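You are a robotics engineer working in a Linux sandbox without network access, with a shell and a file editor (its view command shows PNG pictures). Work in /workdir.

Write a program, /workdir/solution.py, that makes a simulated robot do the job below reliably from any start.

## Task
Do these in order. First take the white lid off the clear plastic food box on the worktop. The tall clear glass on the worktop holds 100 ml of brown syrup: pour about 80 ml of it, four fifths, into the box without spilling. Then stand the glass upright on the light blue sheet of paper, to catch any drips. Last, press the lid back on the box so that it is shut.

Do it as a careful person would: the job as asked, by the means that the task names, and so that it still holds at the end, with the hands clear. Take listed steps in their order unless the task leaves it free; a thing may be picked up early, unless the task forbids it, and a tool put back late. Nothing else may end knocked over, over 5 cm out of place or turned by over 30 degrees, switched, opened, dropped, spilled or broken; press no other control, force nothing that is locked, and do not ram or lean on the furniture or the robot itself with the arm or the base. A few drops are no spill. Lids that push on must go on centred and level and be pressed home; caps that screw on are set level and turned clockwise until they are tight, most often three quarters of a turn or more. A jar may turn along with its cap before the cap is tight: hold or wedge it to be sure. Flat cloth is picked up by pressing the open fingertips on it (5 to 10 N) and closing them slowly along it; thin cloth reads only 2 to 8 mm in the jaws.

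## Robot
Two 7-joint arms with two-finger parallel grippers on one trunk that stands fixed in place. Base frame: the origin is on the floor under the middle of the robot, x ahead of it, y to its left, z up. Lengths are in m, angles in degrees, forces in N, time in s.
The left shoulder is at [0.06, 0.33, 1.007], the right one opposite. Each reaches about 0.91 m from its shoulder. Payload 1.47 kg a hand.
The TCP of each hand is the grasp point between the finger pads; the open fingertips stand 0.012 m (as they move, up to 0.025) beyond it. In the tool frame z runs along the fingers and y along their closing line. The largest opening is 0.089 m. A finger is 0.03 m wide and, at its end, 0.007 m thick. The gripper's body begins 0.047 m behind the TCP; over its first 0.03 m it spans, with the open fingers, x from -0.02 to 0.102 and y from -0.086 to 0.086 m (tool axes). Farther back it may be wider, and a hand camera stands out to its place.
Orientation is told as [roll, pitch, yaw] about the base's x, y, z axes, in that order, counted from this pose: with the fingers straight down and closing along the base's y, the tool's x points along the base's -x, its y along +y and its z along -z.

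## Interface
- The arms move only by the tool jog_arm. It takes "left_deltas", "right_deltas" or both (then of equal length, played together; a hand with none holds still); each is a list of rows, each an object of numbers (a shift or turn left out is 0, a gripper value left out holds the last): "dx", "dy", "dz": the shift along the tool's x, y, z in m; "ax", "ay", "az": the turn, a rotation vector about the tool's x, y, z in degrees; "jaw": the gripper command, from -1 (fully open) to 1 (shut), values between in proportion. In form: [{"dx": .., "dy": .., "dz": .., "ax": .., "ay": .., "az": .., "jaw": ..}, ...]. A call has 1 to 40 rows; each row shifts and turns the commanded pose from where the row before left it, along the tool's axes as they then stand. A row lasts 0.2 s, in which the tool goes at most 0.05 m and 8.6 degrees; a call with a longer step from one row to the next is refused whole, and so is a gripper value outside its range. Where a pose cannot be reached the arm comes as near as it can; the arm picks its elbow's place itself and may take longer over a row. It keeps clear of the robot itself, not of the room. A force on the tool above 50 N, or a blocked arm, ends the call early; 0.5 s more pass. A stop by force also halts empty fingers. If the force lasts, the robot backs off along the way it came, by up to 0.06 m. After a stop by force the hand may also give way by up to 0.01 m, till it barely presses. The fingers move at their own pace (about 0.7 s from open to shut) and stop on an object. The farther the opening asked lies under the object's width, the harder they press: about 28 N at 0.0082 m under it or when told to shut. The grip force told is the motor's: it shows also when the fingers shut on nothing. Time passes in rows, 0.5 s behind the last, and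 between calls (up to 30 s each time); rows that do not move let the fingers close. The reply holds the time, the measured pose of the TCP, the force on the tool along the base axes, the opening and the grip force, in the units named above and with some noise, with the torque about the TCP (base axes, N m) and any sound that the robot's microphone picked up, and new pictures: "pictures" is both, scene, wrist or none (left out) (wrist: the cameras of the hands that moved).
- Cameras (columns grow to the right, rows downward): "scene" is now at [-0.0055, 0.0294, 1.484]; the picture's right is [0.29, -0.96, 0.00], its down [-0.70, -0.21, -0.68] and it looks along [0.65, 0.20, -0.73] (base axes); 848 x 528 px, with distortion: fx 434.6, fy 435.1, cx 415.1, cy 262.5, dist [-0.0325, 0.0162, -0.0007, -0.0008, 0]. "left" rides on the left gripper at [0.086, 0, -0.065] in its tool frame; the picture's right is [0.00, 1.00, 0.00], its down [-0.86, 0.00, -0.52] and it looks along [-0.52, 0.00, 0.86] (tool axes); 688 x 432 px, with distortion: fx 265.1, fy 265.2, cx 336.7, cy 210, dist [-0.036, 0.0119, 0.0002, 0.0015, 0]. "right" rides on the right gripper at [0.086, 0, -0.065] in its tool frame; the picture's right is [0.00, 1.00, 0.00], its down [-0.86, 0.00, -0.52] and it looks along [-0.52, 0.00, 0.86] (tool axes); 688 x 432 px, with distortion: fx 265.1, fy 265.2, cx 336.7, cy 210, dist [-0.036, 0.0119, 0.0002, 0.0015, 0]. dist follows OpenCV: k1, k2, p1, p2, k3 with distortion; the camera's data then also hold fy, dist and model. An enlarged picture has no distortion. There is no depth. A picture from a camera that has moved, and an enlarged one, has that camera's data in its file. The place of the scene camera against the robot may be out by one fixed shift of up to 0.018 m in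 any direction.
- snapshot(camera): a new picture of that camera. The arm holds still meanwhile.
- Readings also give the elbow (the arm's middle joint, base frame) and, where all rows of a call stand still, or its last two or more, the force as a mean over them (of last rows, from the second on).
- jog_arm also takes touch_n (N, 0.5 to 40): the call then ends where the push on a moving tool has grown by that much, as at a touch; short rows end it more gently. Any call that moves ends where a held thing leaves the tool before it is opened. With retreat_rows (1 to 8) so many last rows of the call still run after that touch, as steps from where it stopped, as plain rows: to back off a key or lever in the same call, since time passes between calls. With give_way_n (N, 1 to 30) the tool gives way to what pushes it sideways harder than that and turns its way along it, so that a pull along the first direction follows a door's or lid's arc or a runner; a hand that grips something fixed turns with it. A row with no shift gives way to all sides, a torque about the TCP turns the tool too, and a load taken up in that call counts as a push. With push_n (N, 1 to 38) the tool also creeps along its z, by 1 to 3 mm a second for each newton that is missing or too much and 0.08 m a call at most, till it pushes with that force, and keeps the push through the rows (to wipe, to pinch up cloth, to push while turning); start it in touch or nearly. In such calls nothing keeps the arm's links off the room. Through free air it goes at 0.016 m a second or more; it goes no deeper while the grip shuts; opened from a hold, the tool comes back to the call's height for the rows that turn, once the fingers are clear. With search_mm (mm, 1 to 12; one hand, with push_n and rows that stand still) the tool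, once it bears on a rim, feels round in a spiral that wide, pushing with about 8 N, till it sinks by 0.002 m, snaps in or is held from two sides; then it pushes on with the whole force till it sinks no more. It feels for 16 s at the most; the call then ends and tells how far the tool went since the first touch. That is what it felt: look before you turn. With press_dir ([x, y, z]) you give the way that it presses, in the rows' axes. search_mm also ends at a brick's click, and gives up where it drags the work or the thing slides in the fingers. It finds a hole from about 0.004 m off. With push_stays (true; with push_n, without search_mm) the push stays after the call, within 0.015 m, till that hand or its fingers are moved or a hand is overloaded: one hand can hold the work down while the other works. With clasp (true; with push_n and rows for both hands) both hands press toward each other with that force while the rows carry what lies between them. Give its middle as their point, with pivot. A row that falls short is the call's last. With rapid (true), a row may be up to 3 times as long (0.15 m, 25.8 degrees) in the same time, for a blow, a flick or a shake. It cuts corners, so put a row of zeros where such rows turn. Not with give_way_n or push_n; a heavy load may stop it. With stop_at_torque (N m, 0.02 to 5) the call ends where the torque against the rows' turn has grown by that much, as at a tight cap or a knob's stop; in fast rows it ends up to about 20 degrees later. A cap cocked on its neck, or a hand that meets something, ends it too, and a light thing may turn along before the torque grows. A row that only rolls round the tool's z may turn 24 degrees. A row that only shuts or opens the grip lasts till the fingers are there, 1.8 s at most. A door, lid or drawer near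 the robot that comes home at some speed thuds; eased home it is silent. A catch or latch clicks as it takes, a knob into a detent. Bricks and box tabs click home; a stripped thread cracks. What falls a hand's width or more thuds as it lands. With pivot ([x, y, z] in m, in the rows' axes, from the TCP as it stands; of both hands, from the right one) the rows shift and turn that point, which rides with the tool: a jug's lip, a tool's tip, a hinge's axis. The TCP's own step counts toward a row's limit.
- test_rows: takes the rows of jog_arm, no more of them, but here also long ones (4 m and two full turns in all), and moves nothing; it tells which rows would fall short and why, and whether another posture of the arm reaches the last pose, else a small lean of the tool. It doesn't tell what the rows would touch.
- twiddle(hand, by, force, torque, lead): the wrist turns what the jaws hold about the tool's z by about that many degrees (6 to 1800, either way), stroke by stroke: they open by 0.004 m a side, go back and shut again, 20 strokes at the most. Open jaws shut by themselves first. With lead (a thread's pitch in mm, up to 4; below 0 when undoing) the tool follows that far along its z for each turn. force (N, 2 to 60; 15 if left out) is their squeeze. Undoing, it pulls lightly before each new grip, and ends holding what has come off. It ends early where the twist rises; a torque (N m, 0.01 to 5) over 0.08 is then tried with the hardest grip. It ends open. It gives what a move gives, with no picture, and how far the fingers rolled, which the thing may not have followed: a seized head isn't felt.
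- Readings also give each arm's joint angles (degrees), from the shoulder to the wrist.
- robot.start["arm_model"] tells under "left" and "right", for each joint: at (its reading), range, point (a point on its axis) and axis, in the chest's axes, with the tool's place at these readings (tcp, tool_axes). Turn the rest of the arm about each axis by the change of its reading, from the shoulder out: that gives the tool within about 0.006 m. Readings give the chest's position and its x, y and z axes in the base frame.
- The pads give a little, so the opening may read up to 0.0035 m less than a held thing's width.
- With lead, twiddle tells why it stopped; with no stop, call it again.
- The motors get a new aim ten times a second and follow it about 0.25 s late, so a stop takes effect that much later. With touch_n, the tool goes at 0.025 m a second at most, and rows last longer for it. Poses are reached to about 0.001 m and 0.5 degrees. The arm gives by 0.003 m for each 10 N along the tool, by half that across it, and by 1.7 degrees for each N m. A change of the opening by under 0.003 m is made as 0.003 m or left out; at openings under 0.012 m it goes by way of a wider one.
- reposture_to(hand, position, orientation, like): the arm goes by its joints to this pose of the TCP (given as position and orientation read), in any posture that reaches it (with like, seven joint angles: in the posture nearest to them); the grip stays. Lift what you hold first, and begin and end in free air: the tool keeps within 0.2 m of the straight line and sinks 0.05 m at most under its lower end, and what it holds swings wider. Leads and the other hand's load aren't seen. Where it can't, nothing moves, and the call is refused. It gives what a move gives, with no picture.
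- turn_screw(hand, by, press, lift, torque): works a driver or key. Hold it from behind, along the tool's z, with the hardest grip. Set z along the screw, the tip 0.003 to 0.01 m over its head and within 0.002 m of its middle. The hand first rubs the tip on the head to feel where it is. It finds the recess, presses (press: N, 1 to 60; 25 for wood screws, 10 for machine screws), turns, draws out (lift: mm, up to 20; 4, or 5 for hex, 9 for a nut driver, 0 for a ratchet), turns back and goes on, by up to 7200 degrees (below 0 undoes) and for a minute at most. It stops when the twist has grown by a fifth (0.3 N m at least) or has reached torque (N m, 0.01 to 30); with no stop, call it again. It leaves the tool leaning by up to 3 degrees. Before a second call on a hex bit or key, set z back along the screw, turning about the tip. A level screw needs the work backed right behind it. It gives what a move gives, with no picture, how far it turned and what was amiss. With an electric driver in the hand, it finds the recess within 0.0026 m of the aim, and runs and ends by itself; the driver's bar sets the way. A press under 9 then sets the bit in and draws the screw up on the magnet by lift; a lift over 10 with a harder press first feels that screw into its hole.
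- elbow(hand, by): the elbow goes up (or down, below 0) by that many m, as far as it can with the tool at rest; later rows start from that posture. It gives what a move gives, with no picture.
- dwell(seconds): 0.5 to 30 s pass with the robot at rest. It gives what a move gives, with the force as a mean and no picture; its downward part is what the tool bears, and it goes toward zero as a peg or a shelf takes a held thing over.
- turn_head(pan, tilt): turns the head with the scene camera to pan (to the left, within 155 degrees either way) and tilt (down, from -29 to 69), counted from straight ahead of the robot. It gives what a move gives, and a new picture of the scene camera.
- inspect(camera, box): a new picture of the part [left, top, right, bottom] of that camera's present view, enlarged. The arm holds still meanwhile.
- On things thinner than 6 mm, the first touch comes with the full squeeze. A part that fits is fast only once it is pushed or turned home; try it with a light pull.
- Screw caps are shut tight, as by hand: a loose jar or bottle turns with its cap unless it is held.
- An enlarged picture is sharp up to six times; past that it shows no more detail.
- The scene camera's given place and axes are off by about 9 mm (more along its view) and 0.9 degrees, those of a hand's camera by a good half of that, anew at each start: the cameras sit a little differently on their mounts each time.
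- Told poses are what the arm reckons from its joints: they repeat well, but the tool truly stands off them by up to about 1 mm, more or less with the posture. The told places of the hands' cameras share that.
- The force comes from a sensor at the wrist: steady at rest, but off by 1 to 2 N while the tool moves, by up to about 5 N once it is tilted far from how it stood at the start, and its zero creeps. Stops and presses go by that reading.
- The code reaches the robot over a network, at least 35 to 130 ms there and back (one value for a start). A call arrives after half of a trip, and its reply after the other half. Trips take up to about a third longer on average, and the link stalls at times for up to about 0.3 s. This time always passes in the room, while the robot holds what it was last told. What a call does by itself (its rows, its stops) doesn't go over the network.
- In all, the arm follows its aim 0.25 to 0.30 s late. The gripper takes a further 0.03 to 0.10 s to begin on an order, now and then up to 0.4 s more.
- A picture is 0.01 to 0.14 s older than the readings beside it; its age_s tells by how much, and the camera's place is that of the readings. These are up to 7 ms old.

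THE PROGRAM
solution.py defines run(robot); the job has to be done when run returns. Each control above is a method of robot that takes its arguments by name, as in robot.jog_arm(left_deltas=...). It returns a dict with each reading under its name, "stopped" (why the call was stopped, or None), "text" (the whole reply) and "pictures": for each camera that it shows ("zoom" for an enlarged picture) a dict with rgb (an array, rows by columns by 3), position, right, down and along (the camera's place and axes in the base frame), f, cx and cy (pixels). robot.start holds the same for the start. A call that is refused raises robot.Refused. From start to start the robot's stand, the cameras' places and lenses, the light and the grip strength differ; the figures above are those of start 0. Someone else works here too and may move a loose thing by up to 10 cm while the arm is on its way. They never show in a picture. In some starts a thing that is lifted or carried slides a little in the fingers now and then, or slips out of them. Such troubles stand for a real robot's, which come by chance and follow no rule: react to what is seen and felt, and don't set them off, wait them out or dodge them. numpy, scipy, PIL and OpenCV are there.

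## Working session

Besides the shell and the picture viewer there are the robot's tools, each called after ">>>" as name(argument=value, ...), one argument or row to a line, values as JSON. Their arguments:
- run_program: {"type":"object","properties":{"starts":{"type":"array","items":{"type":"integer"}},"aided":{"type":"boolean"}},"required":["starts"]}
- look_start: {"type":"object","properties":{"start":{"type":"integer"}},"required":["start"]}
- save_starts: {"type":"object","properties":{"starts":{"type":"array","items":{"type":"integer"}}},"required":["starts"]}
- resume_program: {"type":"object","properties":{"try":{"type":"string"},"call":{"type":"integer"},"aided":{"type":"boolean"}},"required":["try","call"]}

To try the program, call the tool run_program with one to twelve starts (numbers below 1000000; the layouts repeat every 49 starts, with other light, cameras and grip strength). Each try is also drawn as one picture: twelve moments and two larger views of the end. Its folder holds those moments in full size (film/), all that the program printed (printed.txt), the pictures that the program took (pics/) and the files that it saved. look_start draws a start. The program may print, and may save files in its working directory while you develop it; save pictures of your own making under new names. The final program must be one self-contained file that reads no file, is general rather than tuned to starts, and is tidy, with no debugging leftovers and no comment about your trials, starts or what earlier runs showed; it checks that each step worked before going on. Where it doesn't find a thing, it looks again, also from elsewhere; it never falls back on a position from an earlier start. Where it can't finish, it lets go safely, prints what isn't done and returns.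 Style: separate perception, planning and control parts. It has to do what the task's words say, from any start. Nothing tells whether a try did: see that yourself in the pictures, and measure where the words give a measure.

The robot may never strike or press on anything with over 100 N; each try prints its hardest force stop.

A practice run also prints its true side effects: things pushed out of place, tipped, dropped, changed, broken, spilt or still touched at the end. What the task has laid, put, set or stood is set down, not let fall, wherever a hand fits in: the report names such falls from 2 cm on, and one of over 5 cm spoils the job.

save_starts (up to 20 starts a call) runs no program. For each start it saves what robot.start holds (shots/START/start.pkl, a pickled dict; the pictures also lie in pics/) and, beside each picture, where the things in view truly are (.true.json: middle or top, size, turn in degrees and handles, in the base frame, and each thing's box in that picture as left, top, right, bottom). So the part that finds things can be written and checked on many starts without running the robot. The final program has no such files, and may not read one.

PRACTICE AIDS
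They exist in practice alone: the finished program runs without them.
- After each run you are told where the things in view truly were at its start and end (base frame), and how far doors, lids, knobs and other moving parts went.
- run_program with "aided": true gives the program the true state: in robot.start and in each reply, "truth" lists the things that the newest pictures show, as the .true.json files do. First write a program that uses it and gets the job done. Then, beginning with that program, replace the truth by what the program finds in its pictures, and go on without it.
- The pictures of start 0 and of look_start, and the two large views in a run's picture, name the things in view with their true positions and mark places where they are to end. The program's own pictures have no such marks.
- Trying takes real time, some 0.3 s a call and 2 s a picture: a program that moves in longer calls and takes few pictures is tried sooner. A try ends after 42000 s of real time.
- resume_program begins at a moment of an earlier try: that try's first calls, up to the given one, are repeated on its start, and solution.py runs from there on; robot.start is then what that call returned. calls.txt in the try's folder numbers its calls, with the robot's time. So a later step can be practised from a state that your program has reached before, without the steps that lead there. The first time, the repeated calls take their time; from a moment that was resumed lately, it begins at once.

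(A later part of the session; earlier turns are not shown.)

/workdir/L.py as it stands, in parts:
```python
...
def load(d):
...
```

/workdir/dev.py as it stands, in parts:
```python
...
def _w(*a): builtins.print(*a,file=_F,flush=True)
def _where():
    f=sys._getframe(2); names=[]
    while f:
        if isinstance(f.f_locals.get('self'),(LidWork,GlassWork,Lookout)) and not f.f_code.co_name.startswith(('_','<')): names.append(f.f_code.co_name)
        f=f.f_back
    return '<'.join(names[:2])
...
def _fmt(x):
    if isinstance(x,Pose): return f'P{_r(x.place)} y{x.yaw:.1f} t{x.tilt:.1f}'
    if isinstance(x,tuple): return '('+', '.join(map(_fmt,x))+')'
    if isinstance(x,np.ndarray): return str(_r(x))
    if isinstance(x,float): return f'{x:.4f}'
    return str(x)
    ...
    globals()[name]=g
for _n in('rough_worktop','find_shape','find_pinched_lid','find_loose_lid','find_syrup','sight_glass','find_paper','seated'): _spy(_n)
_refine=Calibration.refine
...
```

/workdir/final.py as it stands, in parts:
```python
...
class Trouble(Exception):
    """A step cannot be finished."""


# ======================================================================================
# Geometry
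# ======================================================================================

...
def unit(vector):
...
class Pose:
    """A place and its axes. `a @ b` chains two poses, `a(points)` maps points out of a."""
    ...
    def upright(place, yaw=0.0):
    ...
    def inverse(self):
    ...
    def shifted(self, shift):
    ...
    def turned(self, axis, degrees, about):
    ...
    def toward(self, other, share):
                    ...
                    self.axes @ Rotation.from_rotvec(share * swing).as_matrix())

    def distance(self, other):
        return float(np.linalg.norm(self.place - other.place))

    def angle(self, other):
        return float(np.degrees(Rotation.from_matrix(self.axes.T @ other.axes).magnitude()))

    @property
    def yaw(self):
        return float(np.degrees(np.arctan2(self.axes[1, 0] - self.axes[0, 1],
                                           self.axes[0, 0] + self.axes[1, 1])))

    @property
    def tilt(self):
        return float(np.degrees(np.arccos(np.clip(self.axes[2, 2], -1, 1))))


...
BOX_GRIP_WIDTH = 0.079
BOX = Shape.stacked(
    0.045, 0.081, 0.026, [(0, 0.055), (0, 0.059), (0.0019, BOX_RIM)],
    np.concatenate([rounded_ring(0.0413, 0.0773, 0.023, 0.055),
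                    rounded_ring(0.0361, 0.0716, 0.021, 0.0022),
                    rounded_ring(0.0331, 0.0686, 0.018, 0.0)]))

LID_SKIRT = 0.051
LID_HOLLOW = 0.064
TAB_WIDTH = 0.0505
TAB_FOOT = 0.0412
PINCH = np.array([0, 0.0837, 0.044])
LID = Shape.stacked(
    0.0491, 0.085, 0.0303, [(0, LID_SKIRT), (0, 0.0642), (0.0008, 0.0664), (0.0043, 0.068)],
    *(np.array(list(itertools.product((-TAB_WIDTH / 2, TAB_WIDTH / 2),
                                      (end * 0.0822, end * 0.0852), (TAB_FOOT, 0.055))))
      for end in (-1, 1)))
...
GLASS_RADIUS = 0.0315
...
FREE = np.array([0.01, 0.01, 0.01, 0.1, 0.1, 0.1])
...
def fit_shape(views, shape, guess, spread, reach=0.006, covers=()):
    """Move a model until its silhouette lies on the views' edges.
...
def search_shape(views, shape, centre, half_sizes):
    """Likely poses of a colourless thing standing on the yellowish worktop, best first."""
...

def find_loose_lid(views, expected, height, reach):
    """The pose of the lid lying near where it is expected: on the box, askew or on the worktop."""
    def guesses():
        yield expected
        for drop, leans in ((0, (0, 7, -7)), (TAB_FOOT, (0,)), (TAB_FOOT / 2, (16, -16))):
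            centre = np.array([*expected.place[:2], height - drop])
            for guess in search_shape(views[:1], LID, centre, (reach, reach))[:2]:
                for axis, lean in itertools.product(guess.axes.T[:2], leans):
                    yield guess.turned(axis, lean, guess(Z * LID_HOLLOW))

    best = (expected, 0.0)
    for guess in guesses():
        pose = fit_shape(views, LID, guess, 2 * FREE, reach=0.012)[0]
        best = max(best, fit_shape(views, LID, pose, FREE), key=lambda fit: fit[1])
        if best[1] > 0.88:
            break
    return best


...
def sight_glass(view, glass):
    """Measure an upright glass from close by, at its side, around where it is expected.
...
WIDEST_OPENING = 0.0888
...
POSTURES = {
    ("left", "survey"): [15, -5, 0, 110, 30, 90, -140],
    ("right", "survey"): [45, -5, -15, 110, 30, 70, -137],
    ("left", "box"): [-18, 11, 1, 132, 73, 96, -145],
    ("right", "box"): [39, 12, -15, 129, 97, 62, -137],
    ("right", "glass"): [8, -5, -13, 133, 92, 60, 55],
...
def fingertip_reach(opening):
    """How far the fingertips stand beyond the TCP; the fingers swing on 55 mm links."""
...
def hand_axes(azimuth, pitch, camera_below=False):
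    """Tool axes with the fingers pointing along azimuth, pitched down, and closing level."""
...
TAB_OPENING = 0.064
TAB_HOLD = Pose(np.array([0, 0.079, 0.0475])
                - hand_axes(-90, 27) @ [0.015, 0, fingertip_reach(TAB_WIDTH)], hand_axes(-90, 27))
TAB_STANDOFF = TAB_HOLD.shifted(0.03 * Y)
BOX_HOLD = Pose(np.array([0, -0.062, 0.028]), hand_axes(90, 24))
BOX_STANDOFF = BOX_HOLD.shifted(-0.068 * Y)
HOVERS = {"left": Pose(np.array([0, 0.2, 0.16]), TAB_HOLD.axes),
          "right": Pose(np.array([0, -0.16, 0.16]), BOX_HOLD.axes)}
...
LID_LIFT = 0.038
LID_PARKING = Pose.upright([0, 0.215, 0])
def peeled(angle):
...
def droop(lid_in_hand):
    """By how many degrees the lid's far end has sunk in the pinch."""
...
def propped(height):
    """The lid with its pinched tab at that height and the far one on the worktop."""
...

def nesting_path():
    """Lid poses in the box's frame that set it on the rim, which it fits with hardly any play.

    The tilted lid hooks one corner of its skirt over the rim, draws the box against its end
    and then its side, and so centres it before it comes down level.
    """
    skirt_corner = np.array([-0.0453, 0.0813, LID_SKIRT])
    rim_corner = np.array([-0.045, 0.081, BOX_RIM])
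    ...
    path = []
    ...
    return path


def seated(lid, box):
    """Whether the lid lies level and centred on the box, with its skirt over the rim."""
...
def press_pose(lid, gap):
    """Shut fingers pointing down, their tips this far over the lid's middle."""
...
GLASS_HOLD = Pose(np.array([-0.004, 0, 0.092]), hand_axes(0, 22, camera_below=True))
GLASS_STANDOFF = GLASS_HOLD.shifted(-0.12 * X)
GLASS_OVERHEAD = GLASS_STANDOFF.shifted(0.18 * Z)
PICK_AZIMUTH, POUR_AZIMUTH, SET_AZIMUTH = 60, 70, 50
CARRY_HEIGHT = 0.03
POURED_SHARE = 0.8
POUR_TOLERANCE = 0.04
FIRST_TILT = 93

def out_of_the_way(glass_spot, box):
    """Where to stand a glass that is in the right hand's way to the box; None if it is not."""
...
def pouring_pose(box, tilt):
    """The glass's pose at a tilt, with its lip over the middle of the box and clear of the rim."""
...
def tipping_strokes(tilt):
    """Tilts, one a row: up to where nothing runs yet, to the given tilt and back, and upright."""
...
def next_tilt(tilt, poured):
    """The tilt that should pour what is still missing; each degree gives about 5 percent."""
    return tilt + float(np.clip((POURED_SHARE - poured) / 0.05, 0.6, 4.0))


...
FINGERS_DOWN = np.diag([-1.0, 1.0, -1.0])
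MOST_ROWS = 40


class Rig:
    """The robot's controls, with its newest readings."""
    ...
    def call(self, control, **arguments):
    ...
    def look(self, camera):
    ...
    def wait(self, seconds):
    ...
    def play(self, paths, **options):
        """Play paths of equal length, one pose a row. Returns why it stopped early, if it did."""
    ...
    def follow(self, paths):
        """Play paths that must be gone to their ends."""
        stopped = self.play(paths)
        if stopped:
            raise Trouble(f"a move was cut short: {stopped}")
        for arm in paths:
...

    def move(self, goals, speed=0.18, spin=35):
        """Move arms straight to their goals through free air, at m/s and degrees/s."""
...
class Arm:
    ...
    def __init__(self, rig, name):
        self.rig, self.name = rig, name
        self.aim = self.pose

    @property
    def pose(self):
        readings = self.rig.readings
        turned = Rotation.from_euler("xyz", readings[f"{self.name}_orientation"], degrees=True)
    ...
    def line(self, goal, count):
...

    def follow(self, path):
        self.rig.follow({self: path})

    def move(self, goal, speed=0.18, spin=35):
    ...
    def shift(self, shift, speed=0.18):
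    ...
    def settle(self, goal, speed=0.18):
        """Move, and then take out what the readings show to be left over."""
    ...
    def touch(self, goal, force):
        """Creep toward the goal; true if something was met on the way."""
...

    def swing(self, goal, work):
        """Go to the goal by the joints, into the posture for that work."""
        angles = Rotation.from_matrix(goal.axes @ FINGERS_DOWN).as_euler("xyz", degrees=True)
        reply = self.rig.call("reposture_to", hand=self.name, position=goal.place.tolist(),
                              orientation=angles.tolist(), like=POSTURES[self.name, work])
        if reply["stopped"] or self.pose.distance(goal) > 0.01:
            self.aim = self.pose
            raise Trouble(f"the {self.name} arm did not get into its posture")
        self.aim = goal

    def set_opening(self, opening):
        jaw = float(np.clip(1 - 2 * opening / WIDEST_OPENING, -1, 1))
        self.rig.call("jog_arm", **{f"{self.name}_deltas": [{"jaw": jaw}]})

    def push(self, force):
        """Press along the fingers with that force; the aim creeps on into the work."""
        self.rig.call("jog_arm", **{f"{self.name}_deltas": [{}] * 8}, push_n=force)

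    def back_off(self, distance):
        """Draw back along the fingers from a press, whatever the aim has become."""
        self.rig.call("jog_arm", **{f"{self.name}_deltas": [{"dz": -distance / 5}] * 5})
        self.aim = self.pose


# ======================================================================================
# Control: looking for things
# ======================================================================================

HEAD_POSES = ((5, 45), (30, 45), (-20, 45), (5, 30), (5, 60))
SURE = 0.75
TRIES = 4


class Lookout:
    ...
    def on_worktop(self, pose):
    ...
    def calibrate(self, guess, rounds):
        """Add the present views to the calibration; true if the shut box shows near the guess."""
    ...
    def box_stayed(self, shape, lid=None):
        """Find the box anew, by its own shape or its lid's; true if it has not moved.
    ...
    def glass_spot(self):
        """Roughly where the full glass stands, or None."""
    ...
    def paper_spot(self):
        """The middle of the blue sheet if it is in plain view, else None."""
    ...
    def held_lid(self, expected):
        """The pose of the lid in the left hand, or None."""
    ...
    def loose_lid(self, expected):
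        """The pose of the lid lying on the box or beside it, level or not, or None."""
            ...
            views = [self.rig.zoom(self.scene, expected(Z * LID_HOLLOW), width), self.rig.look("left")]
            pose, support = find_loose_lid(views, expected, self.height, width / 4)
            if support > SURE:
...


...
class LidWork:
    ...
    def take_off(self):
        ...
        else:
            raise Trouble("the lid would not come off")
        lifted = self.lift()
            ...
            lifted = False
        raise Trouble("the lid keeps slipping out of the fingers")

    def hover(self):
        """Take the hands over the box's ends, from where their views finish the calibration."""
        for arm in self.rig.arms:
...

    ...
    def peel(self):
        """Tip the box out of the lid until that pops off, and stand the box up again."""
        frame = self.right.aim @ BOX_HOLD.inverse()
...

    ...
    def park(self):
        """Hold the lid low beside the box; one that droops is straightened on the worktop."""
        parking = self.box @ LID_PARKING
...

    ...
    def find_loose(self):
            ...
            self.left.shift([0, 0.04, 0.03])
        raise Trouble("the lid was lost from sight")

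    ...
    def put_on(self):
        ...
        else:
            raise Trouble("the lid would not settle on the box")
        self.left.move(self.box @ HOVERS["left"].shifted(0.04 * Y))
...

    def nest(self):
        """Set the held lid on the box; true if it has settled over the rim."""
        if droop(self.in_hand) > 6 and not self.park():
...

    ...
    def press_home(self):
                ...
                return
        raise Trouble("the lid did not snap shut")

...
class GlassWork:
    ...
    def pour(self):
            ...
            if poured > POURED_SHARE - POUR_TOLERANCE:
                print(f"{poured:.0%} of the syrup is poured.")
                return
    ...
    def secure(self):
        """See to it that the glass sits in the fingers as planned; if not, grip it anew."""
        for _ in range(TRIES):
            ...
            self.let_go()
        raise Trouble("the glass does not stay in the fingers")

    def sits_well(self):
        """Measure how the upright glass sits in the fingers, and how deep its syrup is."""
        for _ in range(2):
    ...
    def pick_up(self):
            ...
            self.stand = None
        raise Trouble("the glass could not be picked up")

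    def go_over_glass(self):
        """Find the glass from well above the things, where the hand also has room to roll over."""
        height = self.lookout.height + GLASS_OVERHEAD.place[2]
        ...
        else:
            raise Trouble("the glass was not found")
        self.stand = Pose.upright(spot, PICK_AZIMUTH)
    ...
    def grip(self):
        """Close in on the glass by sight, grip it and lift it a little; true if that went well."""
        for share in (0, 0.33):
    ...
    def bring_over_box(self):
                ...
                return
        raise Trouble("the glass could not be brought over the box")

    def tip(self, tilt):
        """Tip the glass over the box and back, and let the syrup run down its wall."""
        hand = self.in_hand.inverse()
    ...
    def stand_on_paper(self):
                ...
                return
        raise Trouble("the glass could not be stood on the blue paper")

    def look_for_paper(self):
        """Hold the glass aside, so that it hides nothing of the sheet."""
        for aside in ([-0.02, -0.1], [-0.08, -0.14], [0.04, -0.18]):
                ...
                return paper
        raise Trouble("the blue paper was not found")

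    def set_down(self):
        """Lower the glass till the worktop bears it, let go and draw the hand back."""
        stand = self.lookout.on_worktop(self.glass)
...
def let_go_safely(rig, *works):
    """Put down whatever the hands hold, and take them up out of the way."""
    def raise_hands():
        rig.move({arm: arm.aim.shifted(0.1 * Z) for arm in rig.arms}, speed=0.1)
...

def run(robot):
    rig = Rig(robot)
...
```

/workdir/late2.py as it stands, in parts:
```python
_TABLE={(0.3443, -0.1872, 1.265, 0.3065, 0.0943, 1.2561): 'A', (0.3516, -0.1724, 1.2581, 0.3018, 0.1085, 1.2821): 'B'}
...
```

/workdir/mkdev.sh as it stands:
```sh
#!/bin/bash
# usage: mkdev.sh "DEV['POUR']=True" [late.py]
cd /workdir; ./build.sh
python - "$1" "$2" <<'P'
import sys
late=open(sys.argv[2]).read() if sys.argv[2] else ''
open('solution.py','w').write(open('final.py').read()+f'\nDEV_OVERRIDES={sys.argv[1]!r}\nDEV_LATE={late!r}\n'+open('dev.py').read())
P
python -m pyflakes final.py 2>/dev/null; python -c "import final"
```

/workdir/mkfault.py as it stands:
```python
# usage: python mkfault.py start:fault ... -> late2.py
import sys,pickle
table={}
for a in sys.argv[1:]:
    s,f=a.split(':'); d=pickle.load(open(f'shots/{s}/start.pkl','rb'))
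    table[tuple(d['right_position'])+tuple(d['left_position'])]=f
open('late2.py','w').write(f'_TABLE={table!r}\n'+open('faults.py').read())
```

```bash
cd /workdir && cp -r src src_v1 && grep -h "peel" runs/02[89]_*/trace.txt | grep -o " R .*gap [0-9.]*" | grep -o "gap.*" | sort | uniq -c | sed -n '1p;$p'; grep -h "tip<\|carry<" runs/02[89]_*/trace.txt | grep -o " R .*gap [0-9.]*" | grep -o "gap.*" | sort | uniq -c | sed -n '1p;$p'
python - <<'EOF'
def sub(p,old,new,n=1):
    s=open(p).read(); assert s.count(old)>=1,(p,old); open(p,'w').write(s.replace(old,new,n))
sub('src/a_head.py','''    """A step cannot be finished."""
''','''    """A step cannot be finished."""


class Slipped(Trouble):
    """What a hand held has left its fingers."""
''')
# ---- things
sub('src/b_things.py','LID_SKIRT = 0.051\n','LID_END = 0.085\nLID_SKIRT = 0.051\n')
sub('src/b_things.py','    0.0491, 0.085, 0.0303,','    0.0491, LID_END, 0.0303,')
# ---- perception
s=open('src/d_outline.py').read()
s=s[:s.index('def find_loose_lid')]+'''def find_loose_lid(views, expected, box, reach):
    """The pose of the lid lying near where it is expected, and its outline's support.

    It may lie on the box or on the worktop, level or askew, or lean on the box's end.
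    """
    def searched(drop, leans):
        centre = np.array([*expected.place[:2], box.place[2] - drop])
        for guess in search_shape(views[:1], LID, centre, (reach, reach))[:2]:
            for axis, lean in leans:
                yield guess.turned(guess.axes[:, axis], lean, guess(Z * LID_HOLLOW))

    leaning = (box @ Pose.upright([0, foot - PINCH[1], -TAB_FOOT]).turned(X, -lean, foot * Y)
               for lean in (21, 15, 27) for foot in np.arange(0.16, 0.26, 0.015))
    best = (expected, 0.0)
    for guess in itertools.chain([expected], searched(TAB_FOOT, [(0, 0)]),
                                 searched(0, [(0, 0), (0, 7), (0, -7), (1, 7), (1, -7)]), leaning,
                                 searched(TAB_FOOT / 2, list(itertools.product((0, 1), (20, -20))))):
        pose = fit_shape(views, LID, guess, 2 * FREE, reach=0.012)[0]
        best = max(best, fit_shape(views, LID, pose, FREE), key=lambda fit: fit[1])
        if best[1] > 0.88:
            break
    return best


'''
open('src/d_outline.py','w').write(s)
# ---- planning
sub('src/f_plan.py','''def nesting_path():''','''# A lid that lies too low to be pinched is clasped by its ends, between both hands' fingertips.
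CLASP_OPENING = 0.03
CLASP_ROOM = 0.25


def pinchable(lid, box):
    return lid.tilt < 12 and (lid @ TAB_HOLD).place[2] > box.place[2] + 0.025


def on_its_tabs(lid, box):
    return lid.tilt < 5 and lid.place[2] < box.place[2] - 0.03


def clasp_pose(hand, lid, gap, worktop):
    """A hand's pose with the upper corners of its fingertips that far off the lid's end."""
    side = 1 if hand == "left" else -1
    axes = hand_axes(lid.yaw - 90 * side, 60)
    corner = np.maximum(lid([0, side * (LID_END + gap), 0.059]), [-np.inf, -np.inf, worktop + 0.018])
    return Pose(corner - axes @ [0.015, 0, fingertip_reach(CLASP_OPENING)], axes)


def dragging_pose(lid, gap):
    """The left hand with the lower corners of its fingertips that far over the lid's middle."""
    axes = hand_axes(lid.yaw - 90, 60)
    return Pose(lid(Z * (LID_HOLLOW + gap)) - axes @ [-0.015, 0, fingertip_reach(CLASP_OPENING)], axes)


def nesting_path():''')
sub('src/f_plan.py','FIRST_TILT = 93','FIRST_TILT = 94.5')
sub('src/f_plan.py','''each degree gives about 5 percent."""
''','''each degree gives about 4 percent."""
    if tilt is None:
        return FIRST_TILT
''')
sub('src/f_plan.py','(POURED_SHARE - poured) / 0.05','(POURED_SHARE - poured) / 0.04')
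# ---- arms
sub('src/g_arm.py','MOST_ROWS = 40\n','MOST_ROWS = 40\nTRIES = 4\n')
sub('src/h_look.py','TRIES = 4\n','')
sub('src/g_arm.py','''        """Play paths that must be gone to their ends."""
        stopped = self.play(paths)
        if stopped:
''','''        """Play paths that must be gone to their ends, also if the idle hand loses its load."""
        loaded = [arm for arm in self.arms if arm.holding]
        stopped = self.play(paths)
        for arm in paths:
            arm.check_hold()
        if stopped and not all(arm.holding for arm in loaded):
            self.follow({arm: arm.rest_of(path) for arm, path in paths.items()})
        elif stopped:
''')
sub('src/g_arm.py','''        self.aim = self.pose

    @property
    def pose(self):''','''        self.aim = self.pose
        self.held_width = None

    @property
    def pose(self):''')
sub('src/g_arm.py','''    @property
    def force(self):
        return np.array(self.rig.readings[f"{self.name}_force"], float)

    def grips(self, width):
        return abs(self.opening - width) < 0.0035
''','''    @property
    def holding(self):
        return self.held_width is not None and self.opening > self.held_width - 0.006

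    def check_hold(self):
        if self.held_width is not None and not self.holding:
            raise Slipped(f"the {self.name} hand has lost its hold")
''')
sub('src/g_arm.py','''    def follow(self, path):
''','''    def rest_of(self, path):
        misses = [self.pose.distance(pose) + 0.002 * self.pose.angle(pose) for pose in path]
        return path[np.argmin(misses):]

    def follow(self, path):
''')
s=open('src/g_arm.py').read()
old=s[s.index('    def swing('):s.index('    def push(')]
new='''    def swing(self, goal, work):
        """Go to the goal by the joints, into the posture for that work; from nearer if need be."""
        angles = Rotation.from_matrix(goal.axes @ FINGERS_DOWN).as_euler("xyz", degrees=True)
        for _ in range(TRIES):
            try:
                self.rig.call("reposture_to", hand=self.name, position=goal.place.tolist(),
                              orientation=angles.tolist(), like=POSTURES[self.name, work])
                break
            except Trouble:
                self.shift((goal.place - self.aim.place) * [0.4, 0.4, 0] + 0.02 * Z)
        if self.pose.distance(goal) > 0.01 or self.pose.angle(goal) > 4:
            self.aim = self.pose
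            raise Trouble(f"the {self.name} arm did not get into its posture")
        self.aim = goal

    def set_opening(self, opening):
        self.held_width = None
        jaw = float(np.clip(1 - 2 * opening / WIDEST_OPENING, -1, 1))
        self.rig.call("jog_arm", **{f"{self.name}_deltas": [{"jaw": jaw}]})

    def grip(self, width):
        """Shut the fingers; true if they have stopped on something of that width."""
        self.set_opening(0)
        if abs(self.opening - width) < 0.0035:
            self.held_width = width
        return self.holding

'''
open('src/g_arm.py','w').write(s.replace(old,new))
sub('src/h_look.py','find_loose_lid(views, expected, self.height, width / 4)','find_loose_lid(views, expected, self.box, width / 4)')
EOF
cat > src/i_lid.py <<'EOF'


# ======================================================================================
# Control: the lid
# ======================================================================================

class Work:
    """The handling of one thing. in_hand is its pose in the hand that holds it, or None."""

    def __init__(self, rig, lookout):
        self.rig, self.lookout = rig, lookout
        self.left, self.right = rig.left, rig.right
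        self.in_hand = None

    @property
    def box(self):
        return self.lookout.box

    def persist(self, attempt, failure):
        """Repeat an attempt till it tells that it has worked, starting afresh after a slip."""
        for _ in range(2 * TRIES):
            try:
                if attempt():
                    return
            except Slipped as slip:
                print(f"Trying again: {slip}.")
                self.release()
        raise Trouble(failure)

    def release(self):
        """Open the fingers where they are, and draw them clear."""
        raise NotImplementedError


class LidWork(Work):
    """Takes the lid off the box and puts it back; the left hand holds it meanwhile."""

    def __init__(self, rig, lookout):
        super().__init__(rig, lookout)
        self.last_seen = None
        self.at_tab = self.at_box = False

    @property
    def lid(self):
        return self.left.pose @ self.in_hand

    def take_off(self):
        self.hover()
        self.persist(self.loosen, "the lid would not come off")
        self.persist(self.take_aside, "the lid keeps slipping out of the fingers")

    def put_on(self):
        self.persist(self.seat, "the lid would not settle on the box")
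        self.left.move(self.box @ HOVERS["left"].shifted(0.04 * Y))
        self.right.set_opening(0)
        self.right.swing(press_pose(self.box, 0.12).shifted(-0.06 * Y), "press")
        self.persist(self.press_home, "the lid did not snap shut")
        self.right.shift([0, -0.2, 0.02])

    def hover(self):
        """Take the hands over the box's ends, from where their views finish the calibration."""
        for arm in self.rig.arms:
            arm.swing(self.box @ HOVERS[arm.name], "box")
        self.lookout.calibrate(self.box, [(0.0015, 6)])
        self.lookout.box = self.lookout.on_worktop(self.box)

    def loosen(self):
        if self.stand_by_box() and self.grip_box() and self.pinch_tab(self.box) and self.peel():
            return True
        self.release()
        return False

    def stand_by_box(self):
        """Bring both hands down beside the box's ends; false if it was moved meanwhile."""
        standoffs = {self.left: TAB_STANDOFF, self.right: BOX_STANDOFF}
        self.left.set_opening(TAB_OPENING)
        self.rig.move({arm: (self.box @ pose).shifted(0.1 * Z) for arm, pose in standoffs.items()})
        if not self.lookout.box_stayed(LID):
            return False
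        self.rig.move({arm: self.box @ pose for arm, pose in standoffs.items()}, speed=0.12)
        if self.lookout.box_stayed(LID):
            return True
        self.rig.move({arm: arm.aim.shifted(0.1 * Z) for arm in standoffs})
        return False

    def grip_box(self):
        self.at_box = self.at_tab = True
        blocked = self.right.touch(self.box @ BOX_HOLD, 8)
        return not blocked and self.right.grip(BOX_GRIP_WIDTH) and self.lookout.box_stayed(LID)

    def pinch_tab(self, lid):
        self.at_tab, self.last_seen = True, lid
        self.left.settle(lid @ TAB_STANDOFF.toward(TAB_HOLD, 0.6), speed=0.05)
        self.left.move(lid @ TAB_HOLD, speed=0.015)
        if self.left.grip(TAB_WIDTH):
            self.in_hand = TAB_HOLD.inverse()
        return self.left.holding

    def peel(self):
        """Tip the box out of the lid until that pops off, and stand the box up again."""
        frame = self.right.aim @ BOX_HOLD.inverse()
        self.rig.sounds = ""
        angle = 0
        for end in (26, 30, 34):
            self.right.follow([frame @ peeled(a) for a in range(angle + 2, end + 1, 2)])
            angle = end
            if "pop" in self.rig.sounds or not self.left.holding:
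                break
        loose = "pop" in self.rig.sounds or self.stayed_level()
        if loose and self.left.holding:
            self.left.follow([self.left.aim.shifted(0.002 * Z)])
        self.right.follow([frame @ peeled(a) for a in np.linspace(angle, 0, 10)[1:]])
        return loose

    def stayed_level(self):
        lid = self.lookout.held_lid(self.lid)
        return lid is not None and lid.tilt < 12

    def take_aside(self):
        if self.in_hand is None:
            lid = self.find_loose()
            if on_its_tabs(lid, self.box):
                return True
            if not self.retake(lid):
                return False
        self.lift()
        self.let_go_of_box()
        self.park()
        return True

    def look_at_hold(self):
        """Measure how the lid sits in the fingers, where it may have slid."""
        lid = self.lookout.held_lid(self.lid)
        self.left.check_hold()
        if lid:
            self.in_hand = self.left.pose.inverse() @ lid

    def carry(self, lid, speed=0.15):
        self.left.move(lid @ self.in_hand.inverse(), speed)
        self.look_at_hold()

    def lift(self, speed=0.02):
        """Raise the pinched lid till it is clear of the box's rim."""
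        rise = max(self.lookout.height + LID_LIFT - self.lid.place[2], 0)
        self.carry(self.lid.shifted(rise * Z), speed)

    def park(self):
        """Hold the lid low beside the box; one that droops is straightened on the worktop."""
        parking = self.box @ LID_PARKING
        hold = parking @ TAB_HOLD
        drooping = droop(self.in_hand) > 6
        if drooping:
            self.left.shift(0.06 * Z, speed=0.08)
        self.left.move(hold.shifted((self.left.aim.place[2] - hold.place[2]) * Z), speed=0.15)
        if drooping:
            self.left.move(parking @ propped(PINCH[2]) @ TAB_HOLD, speed=0.04, spin=10)
        self.left.move(hold, speed=0.06, spin=15)
        self.look_at_hold()

    def find_loose(self):
        for _ in range(TRIES):
            lid = self.lookout.loose_lid(self.last_seen)
            if lid:
                self.last_seen = lid
                return lid
            self.left.shift([0, 0.015, 0.03])
        raise Trouble("the lid was lost from sight")

    def retake(self, lid):
        """Pinch the lid where it lies loose; if it lies too low, only bring it nearer to that."""
        if pinchable(lid, self.box):
            self.left.set_opening(TAB_OPENING)
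            self.left.move((lid @ TAB_STANDOFF).shifted(0.06 * Z))
            self.left.move(lid @ TAB_STANDOFF, speed=0.1)
            if self.pinch_tab(self.find_loose()):
                return True
            self.release()
        elif on_its_tabs(lid, self.box) and lid.distance(self.box) < CLASP_ROOM - 0.005:
            self.drag_clear(lid)
        else:
            self.hoist(lid)
        return False

    def drag_clear(self, lid):
        """Slide the lid away from the box, to make room for the right hand's fingers."""
        away = (CLASP_ROOM - self.box.inverse()(lid.place)[1]) * self.box.axes[:, 1]
        self.left.set_opening(CLASP_OPENING)
        self.left.move(dragging_pose(lid, 0.08))
        self.left.move(dragging_pose(lid, 0.012), speed=0.08)
        if self.left.touch(dragging_pose(lid, -0.008), 3):
            self.left.shift(away, speed=0.05)
            self.last_seen = lid.shifted(away)
        self.left.move(clasp_pose("left", self.last_seen, 0.01, self.lookout.height).shifted(0.1 * Z))

    def hoist(self, lid):
        """Clasp the lid between both hands and lay it on the box."""
        def hands(pose, gap, rise=0.0):
            return {arm: clasp_pose(arm.name, pose, gap, self.lookout.height).shifted(rise * Z)
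                    for arm in self.rig.arms}

        clear, squeezed = 0.012, -0.0025
        for arm, pose in hands(lid, clear, 0.12).items():
            arm.set_opening(CLASP_OPENING)
            arm.swing(pose, "box")
        self.rig.move(hands(lid, clear), speed=0.08)
        self.rig.move(hands(lid, squeezed), speed=0.02)
        self.rig.move(hands(self.lookout.on_worktop(lid), squeezed, 0.028), speed=0.04)
        self.rig.move(hands(self.box, squeezed, 0.028), speed=0.08)
        self.rig.play({arm: arm.line(pose, 10) for arm, pose in hands(self.box, squeezed).items()},
                      touch_n=3)
        self.rig.move({arm: arm.aim.shifted(-0.03 * unit(arm.aim.axes[:, 2] * [1, 1, 0]))
                       for arm in self.rig.arms}, speed=0.04)
        self.right.set_opening(WIDEST_OPENING)
        self.rig.move({arm: self.box @ HOVERS[arm.name] for arm in self.rig.arms})
        self.last_seen = self.box

    def seat(self):
        """One more step toward the lid lying let go and centred on the box; true once it does."""
        if self.in_hand is None:
            lid = self.find_loose()
            if self.is_seated(lid):
                return True
            if not self.retake(lid):
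                return False
        if self.nest():
            self.release()
        return False

    def nest(self):
        """Set the held lid on the box; true if it has settled over the rim."""
        self.lift(speed=0.05)
        if droop(self.in_hand) > 6:
            self.park()
            self.lift(speed=0.05)
        path = nesting_path()
        self.lookout.box_stayed(BOX, self.lid)
        self.carry(self.box @ path[0])
        if not self.lookout.box_stayed(BOX, self.lid) or droop(self.in_hand) > 10:
            return False
        hand = self.in_hand.inverse()
        self.left.settle(self.box @ path[0] @ hand)
        self.left.follow([self.box @ lid @ hand for lid in path[1:]])
        self.look_at_hold()
        return self.is_seated(self.lid)

    def is_seated(self, lid):
        if lid.distance(self.box) < 0.03:
            self.lookout.box = self.lookout.on_worktop(lid)
        self.lookout.box_stayed(BOX, lid)
        return seated(lid, self.box)

    def press_home(self):
        """Press on the lid's middle with shut fingers, ever harder; true if it snapped shut."""
        self.lookout.box_stayed(LID)
        self.right.move(press_pose(self.box, 0.04))
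        if not self.lookout.box_stayed(LID):
            return False
        self.right.move(press_pose(self.box, 0.01), speed=0.08)
        self.rig.sounds = ""
        if self.right.touch(press_pose(self.box, -0.008), 2):
            for force in (12, 24, 32, 38):
                self.right.push(force)
                if "snap" in self.rig.sounds:
                    break
        self.right.back_off(0.1)
        return "snap" in self.rig.sounds

    def let_go_of_box(self):
        if self.at_box:
            self.at_box = False
            self.right.set_opening(WIDEST_OPENING)
            self.right.shift(-0.08 * self.box.axes[:, 1], speed=0.1)
            self.right.shift(0.13 * Z)

    def release(self):
        if self.in_hand:
            self.last_seen, self.in_hand = self.lid, None
        if self.at_tab:
            self.at_tab = False
            self.left.set_opening(TAB_OPENING)
            self.left.shift(-0.05 * unit(self.left.aim.axes[:, 2] * [1, 1, 0]), speed=0.08)
            self.left.shift(0.06 * Z)
        self.let_go_of_box()

    def put_down(self):
        """Lay a loose lid that is still held on the worktop beside the box, and let go."""
        if self.left.holding and not self.at_box:
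            self.lift(speed=0.05)
            self.park()
            self.left.move(self.box @ LID_PARKING @ propped(0.027) @ TAB_HOLD, speed=0.04)
        self.release()
EOF
cat > src/j_glass.py <<'EOF'


# ======================================================================================
# Control: the glass
# ======================================================================================

class GlassWork(Work):
    """Pours from the glass and stands it down, with the right hand. stand is where it last stood."""

    def __init__(self, rig, lookout):
        super().__init__(rig, lookout)
        self.stand = None
        self.depth = self.full_depth = None
        self.tilt = None

    @property
    def glass(self):
        return self.right.pose @ self.in_hand

    def clear_way_to_box(self):
        self.persist(self.move_aside, "the glass could not be moved out of the way")

    def pour(self):
        self.persist(self.pour_some, "too little of the syrup would pour")

    def stand_on_paper(self):
        self.persist(self.take_to_paper, "the glass could not be stood on the blue paper")
        self.leave()

    def move_aside(self):
        """Stand the glass farther back if it is where the right hand has to go for the box."""
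        spot = self.lookout.glass_spot()
        aside = None if spot is None else out_of_the_way(spot, self.box)
        if aside is not None:
            self.secure()
            self.carry(Pose.upright(aside + CARRY_HEIGHT * Z, PICK_AZIMUTH))
            self.release()
            self.leave()
        return True

    def pour_some(self):
        """Measure the syrup; true if enough is poured, else tip the glass for what is missing."""
        self.secure()
        self.full_depth = self.full_depth or self.depth
        poured = 1 - self.depth / self.full_depth
        if poured > POURED_SHARE - POUR_TOLERANCE:
            print(f"{poured:.0%} of the syrup is poured.")
            return True
        self.bring_over_box()
        self.tilt = next_tilt(self.tilt, poured)
        self.tip(self.tilt)
        return False

    def secure(self):
        """See to it that the glass sits in the fingers as planned; if not, grip it anew."""
        for _ in range(TRIES):
            if self.in_hand is None:
                self.pick_up()
            if self.sits_well():
                return
            self.put_down()
        raise Trouble("the glass does not stay in the fingers")

    def sits_well(self):
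        """Measure how the upright glass sits in the fingers, and how deep its syrup is."""
        for _ in range(2):
            sight = sight_glass(self.rig.look("right"), self.glass)
            self.right.check_hold()
            if sight:
                self.in_hand, self.depth = self.right.pose.inverse() @ sight[0], sight[1]
                return self.in_hand.distance(GLASS_HOLD.inverse()) < 0.01
            self.rig.wait(1)
        return False

    def pick_up(self):
        for _ in range(2 * TRIES):
            if self.stand is None or self.right.aim.distance(self.stand @ GLASS_HOLD) > 0.15:
                self.go_over_glass()
            if self.grip():
                return
            self.right.set_opening(WIDEST_OPENING)
            self.right.move(self.stand @ GLASS_STANDOFF, speed=0.1)
            self.stand = None
        raise Trouble("the glass could not be picked up")

    def go_over_glass(self):
        """Find the glass from well above the things, where the hand also has room to roll over."""
        height = self.lookout.height + GLASS_OVERHEAD.place[2]
        self.right.shift((height - self.right.aim.place[2]) * Z)
        spot = self.lookout.glass_spot()
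        for _ in range(2):
            if spot is None:
                self.right.shift(-0.08 * Y)
                spot = self.lookout.glass_spot()
        if spot is None:
            raise Trouble("the glass was not found")
        self.stand = Pose.upright(spot, PICK_AZIMUTH)
        if self.right.aim.angle(self.stand @ GLASS_OVERHEAD) > 90:
            self.right.swing(self.stand @ GLASS_OVERHEAD, "glass")
        else:
            self.right.move(self.stand @ GLASS_OVERHEAD)

    def grip(self):
        """Close in on the glass by sight, grip it and lift it a little; true if that went well."""
        for share in (0, 0.33):
            self.right.move(self.stand @ GLASS_STANDOFF.toward(GLASS_HOLD, share), speed=0.15)
            sight = sight_glass(self.rig.look("right"), self.stand)
            if sight is None or sight[0].distance(self.stand) > 0.03:
                return False
            self.stand = self.lookout.on_worktop(sight[0])
        for share in (0.5, 1):
            self.right.move(self.stand @ GLASS_STANDOFF.toward(GLASS_HOLD, share), speed=0.06)
        if not self.right.grip(2 * GLASS_RADIUS):
            return False
        self.in_hand = GLASS_HOLD.inverse()
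        self.right.shift(CARRY_HEIGHT * Z, speed=0.05)
        return True

    def carry(self, glass, speed=0.1):
        self.right.move(glass @ self.in_hand.inverse(), speed, spin=20)

    def bring_over_box(self):
        for _ in range(TRIES):
            self.lookout.box_stayed(BOX)
            start = pouring_pose(self.box, 0)
            if self.glass.distance(start) > 0.02:
                self.carry(self.glass.shifted((start.place[2] - self.glass.place[2]) * Z))
                self.carry(start)
                self.secure()
            if self.glass.distance(start) < 0.02 and self.lookout.box_stayed(BOX):
                return
        raise Trouble("the glass could not be brought over the box")

    def tip(self, tilt):
        """Tip the glass over the box and back, and let the syrup run down its wall."""
        hand = self.in_hand.inverse()
        self.carry(pouring_pose(self.box, 0), speed=0.05)
        for tilts in tipping_strokes(tilt):
            self.right.follow([pouring_pose(self.box, t) @ hand for t in tilts])
        self.rig.wait(1.5)

    def take_to_paper(self):
        """Stand the glass on the sheet; true if it is then seen standing in the sheet's middle."""
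        self.secure()
        paper = self.look_for_paper()
        self.carry(Pose.upright(paper + CARRY_HEIGHT * Z, SET_AZIMUTH))
        seen = self.lookout.paper_spot()
        if seen is not None and np.linalg.norm(seen - paper) > 0.01:
            return False
        if self.sits_well():
            self.carry(Pose.upright(paper + 0.012 * Z, SET_AZIMUTH), speed=0.06)
        self.release()
        seen = self.lookout.paper_spot()
        sight = sight_glass(self.rig.look("right"), self.stand)
        return sight and np.linalg.norm(sight[0].place - (paper if seen is None else seen)) < 0.025

    def look_for_paper(self):
        """Hold the glass aside, so that it hides nothing of the sheet."""
        for aside in ([-0.02, -0.1], [-0.08, -0.14], [0.04, -0.18]):
            self.carry(Pose.upright(self.stand.place + [*aside, 0.08], SET_AZIMUTH))
            paper = self.lookout.paper_spot()
            if paper is not None:
                return paper
        raise Trouble("the blue paper was not found")

    def release(self):
        """Lower the glass till the worktop bears it, let go and draw the hand back."""
        stand = self.lookout.on_worktop(self.glass)
        if self.right.holding:
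            self.right.touch(stand.shifted(-0.015 * Z) @ self.in_hand.inverse(), 3)
        self.right.set_opening(WIDEST_OPENING)
        self.in_hand, self.stand = None, stand
        self.right.shift(-0.1 * stand.axes[:, 0], speed=0.1)

    def leave(self):
        self.right.shift([-0.04, -0.06, 0.12])

    def put_down(self):
        """Stand a glass that is still held back where it was picked up, and let go."""
        if self.in_hand is None:
            return
        if self.right.holding and np.linalg.norm((self.glass.place - self.stand.place)[:2]) > 0.02:
            self.carry(Pose.upright(self.glass.place + 0.04 * Z, self.glass.yaw))
            self.carry(self.stand.shifted((self.glass.place[2] - self.stand.place[2]) * Z))
        self.release()
EOF
python - <<'EOF'
p='src/k_run.py'; s=open(p).read()
old=s[s.index('    def raise_hands'):s.index('def run(')]
new='''    actions = [work.put_down for work in works]
    actions += [lambda arm=arm: arm.shift(0.08 * Z, speed=0.1) for arm in rig.arms]
    for action in actions:
        try:
            action()
        except Trouble as trouble:
            print(f"While letting go: {trouble}.")


'''
open(p,'w').write(s.replace(old,new))
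EOF
./build.sh; python -m pyflakes final.py; python -c "import final"
cat > tl.py <<'EOF'
from L import *
V=load('029_start26')
box=Pose.upright([.465,.151,V(16).h])
for i in (16,18,20,22):
    for exp in ([.465,.365,.914],[.465,.21,.952]):
        t=time.time(); p,s=find_loose_lid([V(i),V(i+1)],Pose.upright(exp),box,0.08 if i%4==0 else .175)
        print(i,exp,p([0,0,.059])*1000,round(p.yaw,1),round(p.tilt,1),round(s,2),round(time.time()-t,1))
EOF
python tl.py
```

```text
      1 gap 0.078
      1 gap 0.0792
      1 gap 0.0608
     51 gap 0.0616
16 [0.465, 0.365, 0.914] [469.55 259.46 961.3 ] -2.9 21.4 0.98 1.2
16 [0.465, 0.21, 0.952] [469.55 259.46 961.3 ] -2.9 21.4 0.98 1.1
18 [0.465, 0.365, 0.914] [469.54 259.56 961.5 ] -2.9 21.4 0.98 1.3
18 [0.465, 0.21, 0.952] [469.54 259.56 961.5 ] -2.9 21.4 0.98 1.3
20 [0.465, 0.365, 0.914] [469.24 259.27 961.67] -2.9 21.4 0.94 1.2
20 [0.465, 0.21, 0.952] [469.24 259.27 961.67] -2.9 21.4 0.94 1.1
22 [0.465, 0.365, 0.914] [469.36 259.4  961.78] -3.0 21.4 0.93 1.2
22 [0.465, 0.21, 0.952] [469.36 259.4  961.78] -3.0 21.4 0.93 1.2
python3.13: No module named pyflakes
```

```bash
cd /workdir && python - <<'EOF'
def sub(p,old,new,n=1):
    s=open(p).read(); assert s.count(old)>=1,(p,old); open(p,'w').write(s.replace(old,new,n))
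sub('src/j_glass.py','''draw the hand back."""
        stand =''','''draw the hand back."""
        if self.in_hand is None:
            return
        stand =''')
sub('src/j_glass.py','''        if self.in_hand is None:
            return
        if self.right.holding and np''','''        if self.right.holding and np''')
sub('src/k_run.py','[work.put_down for work in works]','[action for work in works for action in (work.put_down, work.release)]')
sub('dev.py',"isinstance(f.f_locals.get('self'),(LidWork,GlassWork,Lookout)) and not f.f_code.co_name.startswith(('_','<'))","isinstance(f.f_locals.get('self'),(LidWork,GlassWork,Lookout)) and not f.f_code.co_name.startswith(('_','<','persist'))")
sub('dev.py',"for _n in('rough_worktop',","for _n in('rough_worktop','spot_shut_box',")
sub('dev.py',"    if isinstance(x,tuple):","    if isinstance(x,(tuple,list)):")
EOF
cat > faults.py <<'EOF'
_F0=dict(name='',n=0)
_init=Rig.__init__
def _init2(self,robot):
    k=np.array(list(robot.start['right_position'])+list(robot.start['left_position']))
    _F0['name']=min(_TABLE.items(),key=lambda kv:np.abs(k-kv[0]).sum())[1]; _w('FAULT',_F0['name']); print('FAULT',_F0['name'])
    _init(self,robot)
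Rig.__init__=_init2
def _has(name): return name in _F0['name'].split('+')
def _once(name):
    if _has(name) and not _F0.get(name):
        _F0[name]=True; _w('INJECT',name); return True
def _drop(arm,wide):
    w=arm.held_width; arm.set_opening(wide); arm.set_opening(0); arm.held_width=w; arm.check_hold()
_tip=GlassWork.tip
def _tip2(self,tilt):
    global POURED_SHARE
    _F0['tipped']=True
    if _has('pour'): _tip(self,tilt)
    else: POURED_SHARE=-.1
    if _once('abortglass'): raise Trouble('injected')
GlassWork.tip=_tip2
_sw=GlassWork.sits_well
def _sw2(self):
    r=_sw(self)
    if _F0.get('tipped') and _once('regrip'): return False
    return r
GlassWork.sits_well=_sw2
_bo=GlassWork.bring_over_box
def _bo2(self):
    if _once('dropglass'):
        self.right.set_opening(0.07); self.right.held_width=0.09; self.right.check_hold()
    if _once('boxoff2'): self.lookout.box=self.box.shifted([0.05,-0.08,0])
    _bo(self)
GlassWork.bring_over_box=_bo2
_gg=GlassWork.go_over_glass
def _gg2(self):
    _gg(self)
    if _once('glassoff'):
        self.stand=self.stand.shifted([-0.03,-0.09,0])
GlassWork.go_over_glass=_gg2
_hover=LidWork.hover
def _hover2(self):
    _hover(self)
    if _once('boxoff'): self.lookout.box=self.box.shifted([0.04,0.09,0])
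LidWork.hover=_hover2
_lift=LidWork.lift
def _lift2(self,*a,**k):
    if _once('droplift'):
        self.left.shift(0.02*Z,speed=0.02); _drop(self.left,0.058)
    return _lift(self,*a,**k)
LidWork.lift=_lift2
_park=LidWork.park
def _park2(self):
    for d in (2,3,4,6,8,10,13,15,18,21):
        if _once(f'drop{d}'):
            self.left.shift(d/100*self.box.axes[:,1],speed=.15); _drop(self.left,0.058)
    return _park(self)
LidWork.park=_park2
_nest=LidWork.nest
def _nest2(self):
    if _once('dropparked'): _drop(self.left,0.058)
    if _once('dropback'):
        self.lift(); self.carry(self.lid.toward(self.box@nesting_path()[0],.55)); _drop(self.left,0.058)
    if _once('dropnest'):
        self.lift(); self.carry(self.box@nesting_path()[0]); _drop(self.left,0.058)
    if _once('boxoff3'): self.lookout.box=self.box.shifted([0.07,-0.06,0])
    if _once('droop'):
        self.lift(); self.carry(self.lid.shifted(0.03*Z))
        self.left.set_opening(0.0555); self.left.grip(TAB_WIDTH); self.look_at_hold()
    return _nest(self)
LidWork.nest=_nest2
EOF
python mkfault.py 30:drop6 32:dropparked+boxoff 33:dropnest+glassoff 34:drop15+dropglass 35:drop3+boxoff2 36:dropback+boxoff3 && ./mkdev.sh "DEV['POUR']=True" late2.py
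```

```text
(no output)
```

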